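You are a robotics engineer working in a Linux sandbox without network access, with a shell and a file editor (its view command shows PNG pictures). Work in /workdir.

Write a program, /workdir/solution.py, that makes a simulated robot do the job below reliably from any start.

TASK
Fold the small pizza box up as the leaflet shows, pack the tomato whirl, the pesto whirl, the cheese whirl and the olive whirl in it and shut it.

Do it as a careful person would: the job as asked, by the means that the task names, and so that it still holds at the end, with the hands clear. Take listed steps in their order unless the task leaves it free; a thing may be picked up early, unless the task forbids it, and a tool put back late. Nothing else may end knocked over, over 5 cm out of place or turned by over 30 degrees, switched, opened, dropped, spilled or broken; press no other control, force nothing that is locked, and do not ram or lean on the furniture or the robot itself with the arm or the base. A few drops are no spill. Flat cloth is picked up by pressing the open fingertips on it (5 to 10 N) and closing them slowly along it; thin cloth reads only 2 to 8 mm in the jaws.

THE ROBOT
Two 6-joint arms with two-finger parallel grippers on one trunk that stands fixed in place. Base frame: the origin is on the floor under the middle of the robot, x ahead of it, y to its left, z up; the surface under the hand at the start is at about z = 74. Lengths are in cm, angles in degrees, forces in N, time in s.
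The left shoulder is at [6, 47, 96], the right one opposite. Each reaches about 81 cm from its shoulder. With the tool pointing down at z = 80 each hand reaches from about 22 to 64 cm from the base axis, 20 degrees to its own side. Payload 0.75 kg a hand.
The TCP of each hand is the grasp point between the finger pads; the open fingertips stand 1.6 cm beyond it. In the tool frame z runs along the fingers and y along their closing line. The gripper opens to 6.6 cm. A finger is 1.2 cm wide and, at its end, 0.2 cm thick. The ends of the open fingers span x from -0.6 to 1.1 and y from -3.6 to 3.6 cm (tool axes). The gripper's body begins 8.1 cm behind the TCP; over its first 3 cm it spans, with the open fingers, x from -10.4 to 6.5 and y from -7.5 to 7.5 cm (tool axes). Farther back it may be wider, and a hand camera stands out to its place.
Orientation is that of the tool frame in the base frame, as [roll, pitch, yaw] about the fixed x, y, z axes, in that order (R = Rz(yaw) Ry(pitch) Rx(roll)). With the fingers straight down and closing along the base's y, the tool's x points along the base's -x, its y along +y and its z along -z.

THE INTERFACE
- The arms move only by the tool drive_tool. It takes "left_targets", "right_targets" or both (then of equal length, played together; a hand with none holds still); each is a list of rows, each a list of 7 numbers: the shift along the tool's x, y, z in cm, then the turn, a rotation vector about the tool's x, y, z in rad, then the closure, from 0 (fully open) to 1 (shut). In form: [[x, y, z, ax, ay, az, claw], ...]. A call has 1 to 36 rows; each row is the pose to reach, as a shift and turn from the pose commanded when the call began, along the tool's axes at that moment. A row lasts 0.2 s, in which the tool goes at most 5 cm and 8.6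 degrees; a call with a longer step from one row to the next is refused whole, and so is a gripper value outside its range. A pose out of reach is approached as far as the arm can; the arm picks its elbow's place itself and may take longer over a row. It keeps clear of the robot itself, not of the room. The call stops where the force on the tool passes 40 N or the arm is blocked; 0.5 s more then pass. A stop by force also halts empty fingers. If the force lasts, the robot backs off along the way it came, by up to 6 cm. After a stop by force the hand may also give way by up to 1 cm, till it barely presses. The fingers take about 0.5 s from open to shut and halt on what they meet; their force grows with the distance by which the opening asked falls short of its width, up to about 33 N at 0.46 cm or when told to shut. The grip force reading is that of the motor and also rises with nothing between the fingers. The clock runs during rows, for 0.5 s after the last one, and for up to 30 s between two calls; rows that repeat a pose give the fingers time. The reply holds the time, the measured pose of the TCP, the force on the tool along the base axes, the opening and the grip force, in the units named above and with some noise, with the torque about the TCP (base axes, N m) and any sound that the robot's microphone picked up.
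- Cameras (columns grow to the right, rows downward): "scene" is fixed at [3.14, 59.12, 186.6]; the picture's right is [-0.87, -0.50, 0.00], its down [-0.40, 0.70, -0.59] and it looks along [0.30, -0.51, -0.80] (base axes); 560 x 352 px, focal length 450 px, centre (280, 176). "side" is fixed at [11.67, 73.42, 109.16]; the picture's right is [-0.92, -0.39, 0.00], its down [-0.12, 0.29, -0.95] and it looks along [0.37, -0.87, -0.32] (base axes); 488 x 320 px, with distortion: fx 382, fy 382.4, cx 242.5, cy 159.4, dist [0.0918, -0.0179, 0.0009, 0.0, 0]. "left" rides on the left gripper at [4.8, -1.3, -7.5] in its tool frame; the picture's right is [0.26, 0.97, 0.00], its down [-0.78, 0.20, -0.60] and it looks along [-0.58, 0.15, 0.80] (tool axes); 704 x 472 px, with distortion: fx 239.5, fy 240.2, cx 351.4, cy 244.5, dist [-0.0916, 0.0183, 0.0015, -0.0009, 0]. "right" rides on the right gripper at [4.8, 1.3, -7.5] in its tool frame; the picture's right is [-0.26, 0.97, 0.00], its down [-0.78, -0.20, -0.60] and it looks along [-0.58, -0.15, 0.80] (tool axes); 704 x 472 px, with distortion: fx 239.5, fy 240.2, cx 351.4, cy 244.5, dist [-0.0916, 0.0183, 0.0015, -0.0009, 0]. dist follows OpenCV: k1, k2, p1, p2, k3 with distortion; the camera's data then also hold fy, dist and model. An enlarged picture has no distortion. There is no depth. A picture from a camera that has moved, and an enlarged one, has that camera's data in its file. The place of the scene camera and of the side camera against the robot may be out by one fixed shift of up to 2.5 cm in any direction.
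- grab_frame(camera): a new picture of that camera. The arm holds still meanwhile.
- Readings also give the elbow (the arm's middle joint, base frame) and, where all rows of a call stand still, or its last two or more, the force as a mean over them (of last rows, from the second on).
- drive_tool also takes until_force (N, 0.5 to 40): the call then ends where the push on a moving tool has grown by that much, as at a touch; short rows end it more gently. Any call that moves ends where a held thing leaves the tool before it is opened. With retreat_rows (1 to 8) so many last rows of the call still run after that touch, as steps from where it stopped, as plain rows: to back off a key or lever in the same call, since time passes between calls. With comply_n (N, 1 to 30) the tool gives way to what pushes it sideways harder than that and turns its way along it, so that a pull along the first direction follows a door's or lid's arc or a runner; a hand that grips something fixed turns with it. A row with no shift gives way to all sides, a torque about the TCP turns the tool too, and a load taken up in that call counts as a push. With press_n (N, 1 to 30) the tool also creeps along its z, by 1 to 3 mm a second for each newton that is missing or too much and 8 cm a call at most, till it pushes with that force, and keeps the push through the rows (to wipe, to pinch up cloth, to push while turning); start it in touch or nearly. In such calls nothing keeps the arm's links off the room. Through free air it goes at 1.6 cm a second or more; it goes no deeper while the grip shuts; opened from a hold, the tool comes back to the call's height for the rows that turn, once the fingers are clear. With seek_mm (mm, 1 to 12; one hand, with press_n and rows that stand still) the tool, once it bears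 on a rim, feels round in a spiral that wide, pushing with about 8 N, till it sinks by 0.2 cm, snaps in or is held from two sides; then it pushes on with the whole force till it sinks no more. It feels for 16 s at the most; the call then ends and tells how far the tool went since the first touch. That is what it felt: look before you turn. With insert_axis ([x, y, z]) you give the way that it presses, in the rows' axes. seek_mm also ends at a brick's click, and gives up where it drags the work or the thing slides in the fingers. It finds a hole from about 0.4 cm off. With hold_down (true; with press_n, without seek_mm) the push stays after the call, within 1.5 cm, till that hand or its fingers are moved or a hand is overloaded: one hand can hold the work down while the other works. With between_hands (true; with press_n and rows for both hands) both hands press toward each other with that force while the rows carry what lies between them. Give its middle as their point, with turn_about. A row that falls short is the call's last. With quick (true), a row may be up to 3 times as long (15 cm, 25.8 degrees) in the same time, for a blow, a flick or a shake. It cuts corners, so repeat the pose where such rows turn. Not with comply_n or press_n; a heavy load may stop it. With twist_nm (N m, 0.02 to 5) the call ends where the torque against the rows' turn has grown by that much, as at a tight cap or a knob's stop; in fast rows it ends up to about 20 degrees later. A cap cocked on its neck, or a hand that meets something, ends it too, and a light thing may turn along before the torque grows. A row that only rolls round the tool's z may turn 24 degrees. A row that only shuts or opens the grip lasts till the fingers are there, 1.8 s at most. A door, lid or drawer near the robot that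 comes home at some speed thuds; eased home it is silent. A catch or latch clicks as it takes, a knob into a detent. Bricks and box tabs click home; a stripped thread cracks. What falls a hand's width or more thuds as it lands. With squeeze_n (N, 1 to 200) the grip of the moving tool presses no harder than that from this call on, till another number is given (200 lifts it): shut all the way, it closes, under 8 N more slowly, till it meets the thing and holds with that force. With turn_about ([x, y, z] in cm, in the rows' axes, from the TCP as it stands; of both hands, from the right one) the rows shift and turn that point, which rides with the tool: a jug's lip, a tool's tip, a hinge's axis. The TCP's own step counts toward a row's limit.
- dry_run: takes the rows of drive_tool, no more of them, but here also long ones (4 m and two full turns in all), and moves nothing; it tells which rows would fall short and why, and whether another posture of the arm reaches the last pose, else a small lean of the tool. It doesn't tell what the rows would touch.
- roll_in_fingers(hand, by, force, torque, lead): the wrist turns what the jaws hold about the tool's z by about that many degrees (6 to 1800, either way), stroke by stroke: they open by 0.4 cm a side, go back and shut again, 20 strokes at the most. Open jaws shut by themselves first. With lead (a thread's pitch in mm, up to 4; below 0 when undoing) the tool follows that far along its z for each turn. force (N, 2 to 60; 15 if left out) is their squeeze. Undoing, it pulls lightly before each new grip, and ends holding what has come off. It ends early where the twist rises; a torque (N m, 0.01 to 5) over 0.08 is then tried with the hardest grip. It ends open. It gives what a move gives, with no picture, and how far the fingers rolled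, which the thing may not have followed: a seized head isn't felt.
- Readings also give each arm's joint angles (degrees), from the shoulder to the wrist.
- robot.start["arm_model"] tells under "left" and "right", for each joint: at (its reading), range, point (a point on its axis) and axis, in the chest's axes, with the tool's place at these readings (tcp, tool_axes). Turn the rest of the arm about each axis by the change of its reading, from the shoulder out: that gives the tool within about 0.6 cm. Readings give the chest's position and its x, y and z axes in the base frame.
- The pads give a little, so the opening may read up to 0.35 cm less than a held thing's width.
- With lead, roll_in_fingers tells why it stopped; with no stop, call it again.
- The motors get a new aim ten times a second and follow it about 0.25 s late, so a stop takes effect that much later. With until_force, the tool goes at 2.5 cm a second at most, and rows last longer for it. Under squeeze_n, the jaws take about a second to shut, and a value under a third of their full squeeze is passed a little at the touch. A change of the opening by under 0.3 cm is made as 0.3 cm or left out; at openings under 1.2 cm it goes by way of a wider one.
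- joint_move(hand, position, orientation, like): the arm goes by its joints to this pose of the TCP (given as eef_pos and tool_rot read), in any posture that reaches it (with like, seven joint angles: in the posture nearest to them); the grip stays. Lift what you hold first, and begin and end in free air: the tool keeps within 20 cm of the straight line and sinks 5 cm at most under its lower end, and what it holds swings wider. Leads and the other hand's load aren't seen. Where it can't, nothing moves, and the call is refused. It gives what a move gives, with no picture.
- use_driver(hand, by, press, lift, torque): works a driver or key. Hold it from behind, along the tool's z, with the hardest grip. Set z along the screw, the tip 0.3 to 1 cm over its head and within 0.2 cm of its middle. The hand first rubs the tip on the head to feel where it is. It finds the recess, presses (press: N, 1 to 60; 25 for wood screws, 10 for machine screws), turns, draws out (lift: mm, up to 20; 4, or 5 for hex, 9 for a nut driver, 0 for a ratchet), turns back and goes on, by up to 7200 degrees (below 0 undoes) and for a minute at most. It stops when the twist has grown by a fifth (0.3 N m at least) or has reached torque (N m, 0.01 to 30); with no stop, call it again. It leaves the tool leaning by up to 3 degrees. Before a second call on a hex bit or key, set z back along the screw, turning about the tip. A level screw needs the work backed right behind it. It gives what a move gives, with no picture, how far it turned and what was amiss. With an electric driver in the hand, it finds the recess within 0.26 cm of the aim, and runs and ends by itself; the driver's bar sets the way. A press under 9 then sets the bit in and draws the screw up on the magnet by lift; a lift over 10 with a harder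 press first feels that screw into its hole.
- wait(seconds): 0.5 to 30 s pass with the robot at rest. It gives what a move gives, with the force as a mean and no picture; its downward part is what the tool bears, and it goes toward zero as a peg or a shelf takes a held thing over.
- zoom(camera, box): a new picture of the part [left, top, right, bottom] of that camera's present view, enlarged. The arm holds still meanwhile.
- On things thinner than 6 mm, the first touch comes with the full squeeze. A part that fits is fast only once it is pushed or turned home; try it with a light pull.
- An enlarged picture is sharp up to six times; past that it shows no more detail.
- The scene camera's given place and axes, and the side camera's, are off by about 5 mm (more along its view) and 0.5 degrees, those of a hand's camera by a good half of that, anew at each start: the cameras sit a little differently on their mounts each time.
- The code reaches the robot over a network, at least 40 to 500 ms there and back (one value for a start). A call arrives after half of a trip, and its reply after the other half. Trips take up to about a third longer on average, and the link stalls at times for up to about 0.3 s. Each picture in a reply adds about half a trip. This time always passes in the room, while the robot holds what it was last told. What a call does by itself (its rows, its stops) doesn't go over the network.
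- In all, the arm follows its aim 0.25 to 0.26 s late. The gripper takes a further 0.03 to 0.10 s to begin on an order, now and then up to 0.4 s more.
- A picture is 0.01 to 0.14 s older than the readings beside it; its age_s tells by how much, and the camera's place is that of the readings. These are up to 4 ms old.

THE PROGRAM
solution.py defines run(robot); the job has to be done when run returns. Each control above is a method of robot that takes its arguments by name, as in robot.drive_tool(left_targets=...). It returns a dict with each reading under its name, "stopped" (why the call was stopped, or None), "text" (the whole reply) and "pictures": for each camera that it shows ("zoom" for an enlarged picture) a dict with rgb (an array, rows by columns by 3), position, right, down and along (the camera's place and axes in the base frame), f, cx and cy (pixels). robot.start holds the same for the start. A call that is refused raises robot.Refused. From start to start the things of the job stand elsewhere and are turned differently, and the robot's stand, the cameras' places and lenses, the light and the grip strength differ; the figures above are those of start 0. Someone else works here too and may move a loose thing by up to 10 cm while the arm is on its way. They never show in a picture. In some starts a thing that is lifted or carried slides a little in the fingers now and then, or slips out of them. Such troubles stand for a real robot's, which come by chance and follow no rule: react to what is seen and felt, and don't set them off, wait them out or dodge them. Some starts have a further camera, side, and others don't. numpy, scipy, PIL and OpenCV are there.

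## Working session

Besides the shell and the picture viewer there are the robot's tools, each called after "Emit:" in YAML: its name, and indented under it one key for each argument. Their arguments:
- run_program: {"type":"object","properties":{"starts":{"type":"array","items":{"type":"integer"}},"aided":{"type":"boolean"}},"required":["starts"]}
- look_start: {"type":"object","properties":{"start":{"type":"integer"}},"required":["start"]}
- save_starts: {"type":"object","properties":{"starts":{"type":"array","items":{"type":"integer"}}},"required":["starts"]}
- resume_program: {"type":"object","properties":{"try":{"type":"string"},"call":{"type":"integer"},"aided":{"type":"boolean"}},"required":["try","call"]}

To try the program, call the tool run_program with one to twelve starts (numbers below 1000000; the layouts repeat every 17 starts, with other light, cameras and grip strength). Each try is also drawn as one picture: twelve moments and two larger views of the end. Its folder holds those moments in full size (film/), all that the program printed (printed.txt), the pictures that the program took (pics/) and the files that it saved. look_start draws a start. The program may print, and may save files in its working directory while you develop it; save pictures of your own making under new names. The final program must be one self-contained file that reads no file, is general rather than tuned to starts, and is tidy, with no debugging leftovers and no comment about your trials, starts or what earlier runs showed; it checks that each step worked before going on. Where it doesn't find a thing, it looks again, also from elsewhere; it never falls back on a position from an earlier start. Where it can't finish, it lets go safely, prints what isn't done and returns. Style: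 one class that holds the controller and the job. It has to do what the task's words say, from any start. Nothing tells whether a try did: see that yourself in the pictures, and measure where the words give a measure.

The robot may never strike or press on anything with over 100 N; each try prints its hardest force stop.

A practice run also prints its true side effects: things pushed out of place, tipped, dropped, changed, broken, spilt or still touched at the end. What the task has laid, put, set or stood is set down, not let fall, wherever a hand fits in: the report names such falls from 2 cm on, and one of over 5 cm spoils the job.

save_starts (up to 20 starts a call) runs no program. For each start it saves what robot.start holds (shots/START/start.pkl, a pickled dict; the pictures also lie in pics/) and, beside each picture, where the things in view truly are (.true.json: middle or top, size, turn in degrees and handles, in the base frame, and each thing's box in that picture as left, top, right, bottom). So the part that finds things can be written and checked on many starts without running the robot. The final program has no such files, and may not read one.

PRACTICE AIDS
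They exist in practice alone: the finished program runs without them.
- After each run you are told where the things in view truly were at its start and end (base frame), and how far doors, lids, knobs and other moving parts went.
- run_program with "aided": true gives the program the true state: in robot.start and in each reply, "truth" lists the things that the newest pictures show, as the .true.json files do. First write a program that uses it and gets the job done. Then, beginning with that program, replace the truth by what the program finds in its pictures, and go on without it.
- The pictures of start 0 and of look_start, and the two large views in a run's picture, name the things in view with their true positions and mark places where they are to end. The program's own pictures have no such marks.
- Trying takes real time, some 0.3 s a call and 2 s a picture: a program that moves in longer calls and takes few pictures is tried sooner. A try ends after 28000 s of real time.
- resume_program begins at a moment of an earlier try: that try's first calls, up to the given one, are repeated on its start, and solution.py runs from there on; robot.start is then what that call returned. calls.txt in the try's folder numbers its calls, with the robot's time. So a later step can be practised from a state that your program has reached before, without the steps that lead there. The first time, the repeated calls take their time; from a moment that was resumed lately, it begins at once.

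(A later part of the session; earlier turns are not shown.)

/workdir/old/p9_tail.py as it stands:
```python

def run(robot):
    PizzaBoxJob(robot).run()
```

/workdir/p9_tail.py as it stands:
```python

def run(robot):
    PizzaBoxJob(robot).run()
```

```bash
cd /workdir && ./lg - 170 | grep -v ' prise r\| let_go r\| bend r\| pull l' | head -150
```

```text
/workdir/runs/070_start7/
  323 bring [ 37.4  24.9 177.4] -> [ 38.  14. 180.]
   324 settle l at -0.2,-8.2,12.2 e -0.2,0.0,0.2 w6.4/6.6 g0 F13,-6,-2 | rbe=94 rs=91 rfe=90 lbe=95 fr=89 ls=89 to=89 in=90 lfe=90 @=37.2,24.9,177
 325 look l ok 47/107  box 37.3,25.0,177 e(0.1,0.1,0) 
 332 look l ok 51/107  box 38.0,14.1,180 e(0.0,0.1,1) 
 337 look r ok 61/138  box 37.9,14.0,179 e(-0.1,-0.0,0) 
 346 look r ok 67/142  box 38.0,14.0,180 e(-0.0,-0.0,-0) rw=1/0
 356 look r ok 65/149  box 38.2,13.9,180 e(-0.1,0.0,0) rw=29/30
 365 look r ok 61/145  box 38.2,13.9,180 e(-0.1,0.0,0) rw=55/56
 374 look r ok 65/143  box 38.3,14.0,180 e(-0.1,0.1,-0) rw=64/66
 385 look r ok 61/136  box 38.4,14.0,180 e(-0.1,0.1,-0) rw=88/86
 387 look r ok 44/102  box 38.6,14.1,180 e(0.1,0.2,0) 
 396 look r ok 38/97  box 38.5,14.2,179 e(0.2,0.2,0) lw=1/1
 405 look r ok 38/105  box 38.2,14.3,177 e(0.2,0.1,0) lw=25/26
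 414 look r ok 38/108  box 38.1,14.3,177 e(0.2,0.2,0) lw=56/57
 424 look r ok 39/107  box 38.2,14.3,177 e(0.3,0.2,0) lw=68/68
 433 look r ok 39/105  box 38.2,14.4,177 e(0.3,0.3,0) lw=86/90
== 7 fold the wings: ok t=962 | rbe=93 rs=90 rw=86 rfe=90 lbe=94 fr=89 ls=89 to=88 in=91 lfe=90 lw=90 @=37.9,14.1,177
SAVED s7 at call 433
 435 look r ok 24/45  box 38.3,14.5,177 e(0.4,0.4,-0) 
 446 look r ok 20/57 [20, 7] box 37.7,15.1,178 e(-0.2,0.4,1) fl=28/30
 456 look r ok 20/54  box 37.7,15.7,178 e(-0.3,0.6,1) fl=54/60
 467 look r ok 19/56 [19, 5] box 37.7,15.7,178 e(-0.3,0.6,1) fl=68/73
== 8 fold the flap: ok t=1040 | rbe=93 rs=90 rw=86 rfe=90 lbe=94 fr=89 ls=89 fl=73 to=88 in=91 lfe=90 lw=90 @=38.0,15.1,177
SAVED s8 at call 467
  468 bring [ 37.7  15.7 178.2] -> [ 37.   9. 180.]
 470 look l ok 52/107  box 38.0,15.4,177 e(0.0,0.3,0) 
 479 look l ok 53/114  box 37.0,9.1,180 e(0.1,0.1,1) 
 481 look l ok 56/118  box 37.0,9.1,180 e(0.1,0.1,1) 
   485 pin l at 0.0,2.2,0.5 e 0.0,0.2,0.2 w6.6/6.6 g0 F6,-4,21 | @=37.0,8.8,180
 487 look r ok 49/154 [49, -12] box 37.2,9.1,180 e(0.2,0.3,-0) 
   490 raise_lid r at 7.7,26.3,3.2 e 0.0,0.0,0.1 w3.5/3.5 g0 F2,2,4 | 
   491 raise_lid r at 7.9,26.4,2.9 e 0.2,0.1,-0.2 w0.2/0.0 g11 F-2,-4,3 | rw=89
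   492 raise_lid r at 7.8,13.7,17.2 e 0.1,0.3,-0.2 w0.2/0.0 g10 F-7,-18,-6 | ba=61 fl=70 @=37.0,8.8,179
   493 raise_lid r at 7.6,23.4,17.3 e -0.1,-0.0,0.1 w3.0/3.0 g0 F1,0,-7 | ba=18 @=37.0,8.8,180
 495 look r ok 43/149 [43, -7] box 37.4,9.1,180 e(0.4,0.3,-0) ba=17/18
   498 push_lid r at -0.1,28.5,2.3 e -0.1,-0.1,-0.0 w1.5/1.5 g0 F-7,-4,7 | 
   499 push_lid r at -0.1,8.0,16.3 e -0.1,-0.1,0.1 w6.6/6.6 g0 F-8,-10,2 | ba=91 li=11
   500 stand_back r at 0.1,27.5,6.4 e 0.1,0.1,-0.2 w4.6/4.5 g0 F4,2,2 | ba=33 li=0
   501 stand_back r at 0.1,33.5,14.5 e 0.0,0.1,0.0 w4.6/4.5 g0 F-2,2,-8 | 
   502 stand_back l at 0.2,2.2,10.5 e 0.0,0.1,0.0 w6.6/6.6 g0 F-2,2,-9 | 
 503 look l ok 55/135  box 37.3,9.0,180 e(0.3,0.2,-0) ba=32/33
== 9 raise the back wall: ok t=1121 | rbe=93 rs=90 ba=33 rw=89 rfe=90 lbe=94 fr=89 ls=89 fl=70 to=87 in=92 lfe=90 lw=90 @=37.0,8.8,180
SAVED s9 at call 503
  504 bring [ 37.3   9.  180. ] -> [ 35.   5. 180.]
 506 look l ok 48/108  box 37.3,9.0,180 e(0.3,0.2,-0) 
 513 look l ok 46/109  box 34.9,5.0,180 e(0.2,0.2,-0) 
   514 settle l at 0.9,-30.9,22.3 e -0.1,0.0,0.4 w6.6/6.6 g0 F12,-4,1 | rw=86
 517 look r ok 72/155  box 34.9,5.1,180 e(0.2,0.3,-0) 
 517 whirls 
 520 whirls tom 1.10 [0.3 0. ] | che 1.05 [ 0.1 -0. ] | pes 1.00 [0.3 0.2] | oli 0.93 [0.1 0.1]
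 522 whirls tom 1.06 [0.  0.1] | pes 0.95 [0.1 0.4] | che 0.89 [-0.  0.]
   524 pick r at -0.8,40.7,0.8 e 0.2,0.0,-0.2 w6.6/6.6 g0 F1,1,5 | 
   525 pick r at -0.7,40.7,0.7 e 0.2,0.0,-0.3 w4.9/0.0 g3 F0,-0,4 | 
   526 pick r at -1.1,40.5,8.1 e -0.1,-0.2,-0.0 w4.9/0.0 g3 F-2,-1,-9 | 
   527 put r at -14.9,7.9,8.7 e 0.1,-0.1,0.2 w4.9/0.0 g3 F-17,-16,1 | 
   528 put r at 2.4,2.6,7.0 e 0.1,0.1,-0.5 w4.9/0.0 g3 F-6,-11,-2 | 
 529 look r ok 59/124  box 34.9,5.0,180 e(0.2,0.2,-0) 
   533 put r at 2.4,2.6,0.8 e 0.1,0.1,-0.1 w4.9/0.0 g3 F-4,-10,5 | 
   534 put r at 2.5,2.5,11.8 e 0.2,-0.0,-0.2 w6.4/6.6 g0 F-1,-1,-7 | 
 536 look r ok 72/153  box 34.9,5.1,180 e(0.2,0.3,-0) 
 536 whirls tom 0.87 [0.1 0.1]
 539 whirls che 1.02 [0.1 0. ] | pes 1.00 [0.2 0.2] | oli 0.92 [0.  0.1]
 541 whirls pes 1.00 [0.1 0. ] | che 0.78 [ 0.1 -0.3] | oli 0.76 [-0.1 -0.1]
   543 pick r at -2.4,49.1,1.0 e 0.1,0.0,-0.0 w6.4/6.6 g0 F2,-0,6 | 
   544 pick r at -2.4,49.1,0.9 e 0.2,-0.0,-0.1 w5.0/0.0 g3 F1,-1,3 | 
   545 pick r at -2.7,49.0,8.2 e -0.1,-0.1,0.1 w5.0/0.0 g2 F-1,1,-10 | 
   546 put r at -15.0,7.9,9.1 e 0.0,-0.1,0.6 w5.0/0.0 g3 F-18,-20,-1 | 
   547 put r at -4.0,2.4,7.3 e -0.1,-0.1,-0.2 w5.0/0.0 g2 F15,23,-4 | 
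 548 look r ok 30/81  box 35.0,5.1,180 e(0.3,0.3,-0) 
   550 put r at -3.8,2.4,1.1 e 0.1,-0.1,0.2 w5.0/0.0 g3 F0,1,4 | 
   551 put r at -3.7,2.5,12.1 e 0.2,-0.0,0.1 w6.4/6.6 g0 F-1,-2,-6 | @=34.8,4.8,180
 553 look r ok 72/151  box 35.0,5.1,180 e(0.2,0.3,-0) 
 553 whirls tom 0.83 [-0.2  0. ] | pes 0.80 [-0.2  0.2]
 556 whirls che 1.00 [0.1 0. ] | oli 0.94 [-0.   0.1]
 558 whirls che 1.03 [0. 0.] | oli 0.83 [-0.3  0.3]
   560 pick r at -9.6,39.4,1.1 e 0.0,0.2,0.1 w6.4/6.6 g0 F-1,-0,5 | 
   561 pick r at -9.5,39.4,0.8 e 0.1,0.2,-0.2 w5.1/0.0 g4 F4,2,4 | 
   562 pick r at -9.7,39.3,8.1 e -0.0,0.1,0.0 w5.1/0.0 g4 F-0,0,-8 | 
   563 put r at -15.1,8.0,8.8 e -0.1,-0.0,0.3 w5.1/0.0 g3 F-17,-18,-1 | 
   564 put r at 2.2,-3.8,7.8 e -0.1,-0.1,0.3 w5.1/0.0 g3 F-9,-23,-0 | 
 565 look r ok 41/95  box 35.0,5.0,180 e(0.2,0.2,-0) 
   568 put r at 2.2,-3.6,1.0 e -0.1,0.1,0.1 w5.1/0.0 g3 F1,4,4 | 
   569 put r at 2.3,-3.7,11.7 e -0.0,0.0,-0.3 w6.4/6.6 g0 F-1,-1,-6 | @=34.7,4.8,180
 571 look r ok 72/152  box 34.9,5.0,180 e(0.2,0.2,-0) 
 571 whirls che 0.94 [ 0.1 -0.1] | tom 0.83 [-0.1  0. ] | pes 0.77 [-0.2  0.1]
 574 whirls oli 0.92 [0.  0.1]
 576 whirls oli 0.90 [-0.1 -0.1]
   578 pick r at -10.7,47.9,1.0 e 0.1,0.1,0.0 w6.4/6.6 g0 F-2,-1,7 | 
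   579 pick r at -10.8,47.9,1.0 e 0.0,0.1,-0.0 w4.9/0.0 g3 F-1,-0,7 | 
   580 pick r at -10.9,47.9,8.1 e -0.2,0.0,0.0 w4.9/0.0 g3 F-2,1,-9 | 
   581 put r at -15.0,8.1,8.8 e -0.0,0.1,0.3 w4.9/0.0 g3 F-13,-15,-0 | 
   582 put r at -4.0,-3.8,7.9 e -0.1,-0.1,0.4 w4.9/0.0 g3 F-10,-21,0 | 
 583 look r ok 23/56  box 34.9,5.1,180 e(0.2,0.3,-0) 
   586 put r at -4.0,-3.6,1.0 e -0.1,0.1,0.1 w4.9/0.0 g3 F-7,-16,6 | 
   587 put r at -3.8,-3.7,11.6 e 0.1,0.0,-0.4 w6.4/6.6 g0 F-0,-1,-8 | @=34.6,4.8,180
 589 look r ok 75/158  box 34.9,5.1,180 e(0.3,0.3,-0) 
 589 whirls che 0.93 [ 0.1 -0.1] | tom 0.83 [-0.1 -0.1] | pes 0.78 [-0.1  0.1] | oli 0.72 [-0.2 -0.1]
== 10 pack the whirls: ok t=1290 | rbe=93 rs=90 ba=32 rw=86 rfe=90 lbe=94 fr=90 ls=89 fl=70 to=86 in=93 lfe=90 lw=90 @=34.6,4.8,180
SAVED s10 at call 589
 591 look l ok 41/108  box 34.9,4.9,180 e(0.3,0.1,-0) 
   593 lower_lid l at -0.1,-9.3,3.7 e -0.1,-0.1,-0.2 w6.6/6.6 g0 F-9,7,6 | @=34.6,4.7,180
   595 settle r at -0.1,32.1,18.0 e -0.1,0.1,0.0 w6.4/6.6 g0 F2,1,5 | @=34.6,4.6,180
   599 push_lid r at -0.0,27.3,6.4 e -0.0,-0.2,0.0 w4.1/4.0 g0 F-8,-2,6 | 
   600 push_lid r at 0.0,7.6,16.4 e 0.0,-0.2,0.3 w6.6/6.6 g0 F-7,-9,3 | li=13
   601 lower_lid r at -0.2,7.9,13.7 e -0.2,-0.3,0.4 w6.6/6.6 g0 F2,1,4 | ba=91 li=15
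   602 lower_lid r at -0.1,7.8,11.6 e -0.1,-0.1,0.3 w6.6/6.6 g0 F-7,-9,4 | li=21
   603 lower_lid r at -0.2,7.1,10.5 e -0.2,-0.2,0.5 w6.6/6.6 g0 F-7,-10,4 | li=29
   604 lower_lid r at -0.2,6.8,9.3 e -0.2,-0.2,0.6 w6.6/6.6 g0 F-6,-8,6 | li=36
   605 lower_lid r at -0.1,6.0,8.4 e -0.1,-0.2,0.5 w6.0/5.9 g0 F-10,-10,5 | li=45
   606 lower_lid r at -0.3,5.7,7.7 e -0.3,0.1,0.4 w4.7/4.7 g2 F-6,-14,8 | rbe=109 li=51 lbe=109 @=34.8,4.9,180
   607 lower_lid r at -0.4,5.3,7.8 e -0.4,-0.9,2.1 w6.5/6.2 g0 F-9,-11,16 | rbe=99 li=53 lbe=99 @=34.9,4.9,180
   608 lower_lid l at 0.1,-15.3,11.6 e 0.1,0.0,0.0 w6.6/6.6 g0 F9,-4,-7 | rw=88
 609 look l ok 27/93 [19, 27] box 35.1,4.9,180 e(0.2,-0.0,0) li=71/53
   610 settle l at 0.2,-12.1,8.4 e 0.2,-0.0,-0.1 w6.6/6.6 g0 F-10,4,4 | in=95
   611 tuck_flap l at -0.1,-9.1,8.3 e -0.1,0.0,-0.0 w6.6/6.6 g0 F-9,8,5 | @=34.9,5.0,181
   612 tuck_flap l at -0.1,-8.4,7.8 e -0.1,-0.1,-0.0 w6.6/6.6 g0 F-10,7,5 | 
   613 tuck_flap l at -0.2,-7.7,7.4 e -0.2,0.0,0.1 w6.6/6.6 g0 F-8,8,5 | 
   614 tuck_flap r at -0.2,5.1,7.5 e -0.2,-1.0,2.0 w6.0/6.1 g0 F-9,-9,14 | li=59
   615 tuck_flap r at -0.2,5.2,7.3 e -0.2,-0.9,2.0 w6.2/6.1 g2 F-9,-14,14 | rbe=97 li=61 lbe=97 fl=68 @=35.0,5.0,181
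   616 tuck_flap r at -0.3,5.1,7.4 e -0.3,-1.0,2.3 w5.9/6.0 g0 F-11,-15,17 | rbe=94 lbe=95
   617 tuck_flap l at -0.1,-11.3,9.5 e -0.1,0.1,0.2 w6.6/6.6 g0 F9,-6,-9 | ba=88 li=69 fl=56
   618 tuck_flap r at -0.3,5.1,6.8 e -0.3,-0.9,1.9 w5.8/5.9 g0 F-8,-10,12 | li=73
   619 tuck_flap r at -0.3,5.1,6.6 e -0.3,-0.9,1.9 w5.8/5.8 g0 F-7,-10,11 | li=77
   620 tuck_flap r at -0.3,5.0,6.3 e -0.3,-0.9,1.8 w5.8/5.7 g0 F-7,-9,11 | rbe=90 ba=86 li=81 lbe=89
   621 tuck_flap r at -0.3,5.0,16.3 e -0.0,-0.0,-0.0 w5.9/5.7 g0 F1,0,-6 | ba=70 rw=86 li=56 fl=58 @=35.0,5.1,181
 624 look l ok 41/130 [41, 14] box 35.1,4.3,181 e(0.1,-0.8,-0) ba=83/69 li=43/56 fl=84/58
Trying to shut the lid: the lid has sprung open.
   625 back_off l at -0.2,-19.6,22.2 e -0.1,-0.1,0.1 w6.6/6.6 g0 F-1,-2,-9 | to=84
   626 back_off r at -0.5,5.3,27.0 e -0.0,0.0,0.4 w6.6/6.6 g0 F-13,-19,-8 | li=44
   627 settle l at 0.7,-31.8,22.3 e -0.1,-0.1,0.3 w6.6/6.6 g0 F13,-4,3 | ba=50
 630 look l ok 36/109 [13, 36] box 35.2,5.3,181 e(0.2,0.2,0) ba=56 li=37/44 fl=82/58
 632 look l ok 46/113  box 35.2,5.1,181 e(0.2,0.0,0) fl=82/58
   635 lower_lid l at 0.0,-9.3,3.8 e 0.0,-0.1,-0.1 w6.6/6.6 g0 F-8,6,7 | @=35.0,5.0,181
   636 settle r at 0.0,15.7,23.1 e 0.0,0.1,-0.2 w6.6/6.6 g0 F-1,-1,4 | @=34.9,4.9,181
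   638 push_lid r at 0.0,13.5,15.6 e 0.0,-0.2,0.1 w6.6/6.6 g0 F-7,-7,4 | 
   639 push_lid r at -0.1,0.0,12.6 e -0.1,-0.1,0.3 w6.6/6.6 g0 F-7,-12,4 | ba=88 rw=88 li=62
   640 lower_lid r at 0.1,8.1,13.3 e 0.1,-0.1,-0.1 w6.6/6.6 g0 F9,10,-7 | ba=62 rw=86 li=53 @=34.9,4.8,181
   641 lower_lid r at 0.0,7.8,11.4 e 0.0,-0.1,0.1 w6.6/6.6 g0 F-7,-10,3 | ba=64 li=58
   642 lower_lid r at -0.4,7.3,11.2 e -0.4,-0.1,1.2 w6.6/6.6 g0 F-8,-16,12 | @=35.3,5.1,182
   643 lower_lid r at -0.9,6.8,11.1 e -0.9,-0.2,2.4 w6.6/6.6 g0 F-10,-23,22 | ba=67 lbe=100 @=35.7,5.3,182
   644 lower_lid r at -1.1,5.9,10.7 e -1.1,-0.4,2.7 w6.0/5.9 g2 F-9,-20,21 | ba=73 lbe=122 lw=85 @=35.9,5.3,182
   !! 645 ['stopped in row 2 (right hand): the force on the tool passed its limit at 40 N (the readings are from after the']
   645 lower_lid r STOP at -1.4,5.3,11.0 e 0.0,0.0,0.0 w5.1/4.7 g1 F-4,-4,0 | ba=75 li=56 @=36.2,5.5,183
Trying to shut the lid: the right hand was stopped.
   646 back_off l at -1.1,-13.8,12.4 e -0.4,-0.4,0.3 w6.6/6.6 g0 F10,-6,-6 | rbe=94 lbe=125
   647 back_off r at -1.0,8.5,19.6 e 0.2,-0.2,-0.1 w6.6/6.6 g0 F5,6,-6 | ba=53 li=46 @=36.2,5.6,183
   648 settle l at 0.3,-31.3,22.4 e -0.1,-0.4,0.4 w6.6/6.6 g0 F12,-4,0 | lbe=95
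   649 travel r at -1.0,8.3,23.8 e 0.0,-0.3,0.1 w6.6/6.6 g0 F1,1,-8 | ba=51 li=44
 652 look l ok 41/120 [41, 6] box 36.5,5.6,183 e(0.3,0.0,0) ba=57 li=38/44 fl=82/59
```

```bash
cd /workdir && ls && wc -l p*.py && cat build.sh go
```

```text
__pycache__
build.sh
dev.py
ed.py
go
job.py
lg
lg2
mont.py
old
outl.npy
p0_head.py
p1_arm.py
p2_box.py
p3_see.py
p4_job.py
p5_pack.py
p9_tail.py
pics
runs
shots
solution.py
start0
t1.py
t2.py
t3.py
t4.py
  107 p0_head.py
  214 p1_arm.py
   99 p2_box.py
  348 p3_see.py
  579 p4_job.py
  168 p5_pack.py
    3 p9_tail.py
 1518 total
cd /workdir; cat p0_head.py p1_arm.py p2_box.py p3_see.py p4_job.py p5_pack.py p9_tail.py > job.py
#!/bin/sh
# ./go a b [run/state] : write a dev solution that does steps a..b
cd /workdir; sh build.sh; python3 -c "import dev" || exit 1
cat > solution.py <<E
import sys
sys.path.insert(0,'/workdir')
from dev import *
@guard
def run(robot):
    d=Dev(robot${3:+,'$3.pkl'})
    $4
    d.do($1,$2)
E
[ -n "$3" ] && python3 -c "import pickle;print('call',pickle.load(open('/workdir/runs/$3.pkl','rb'))['calls'])"
true
```

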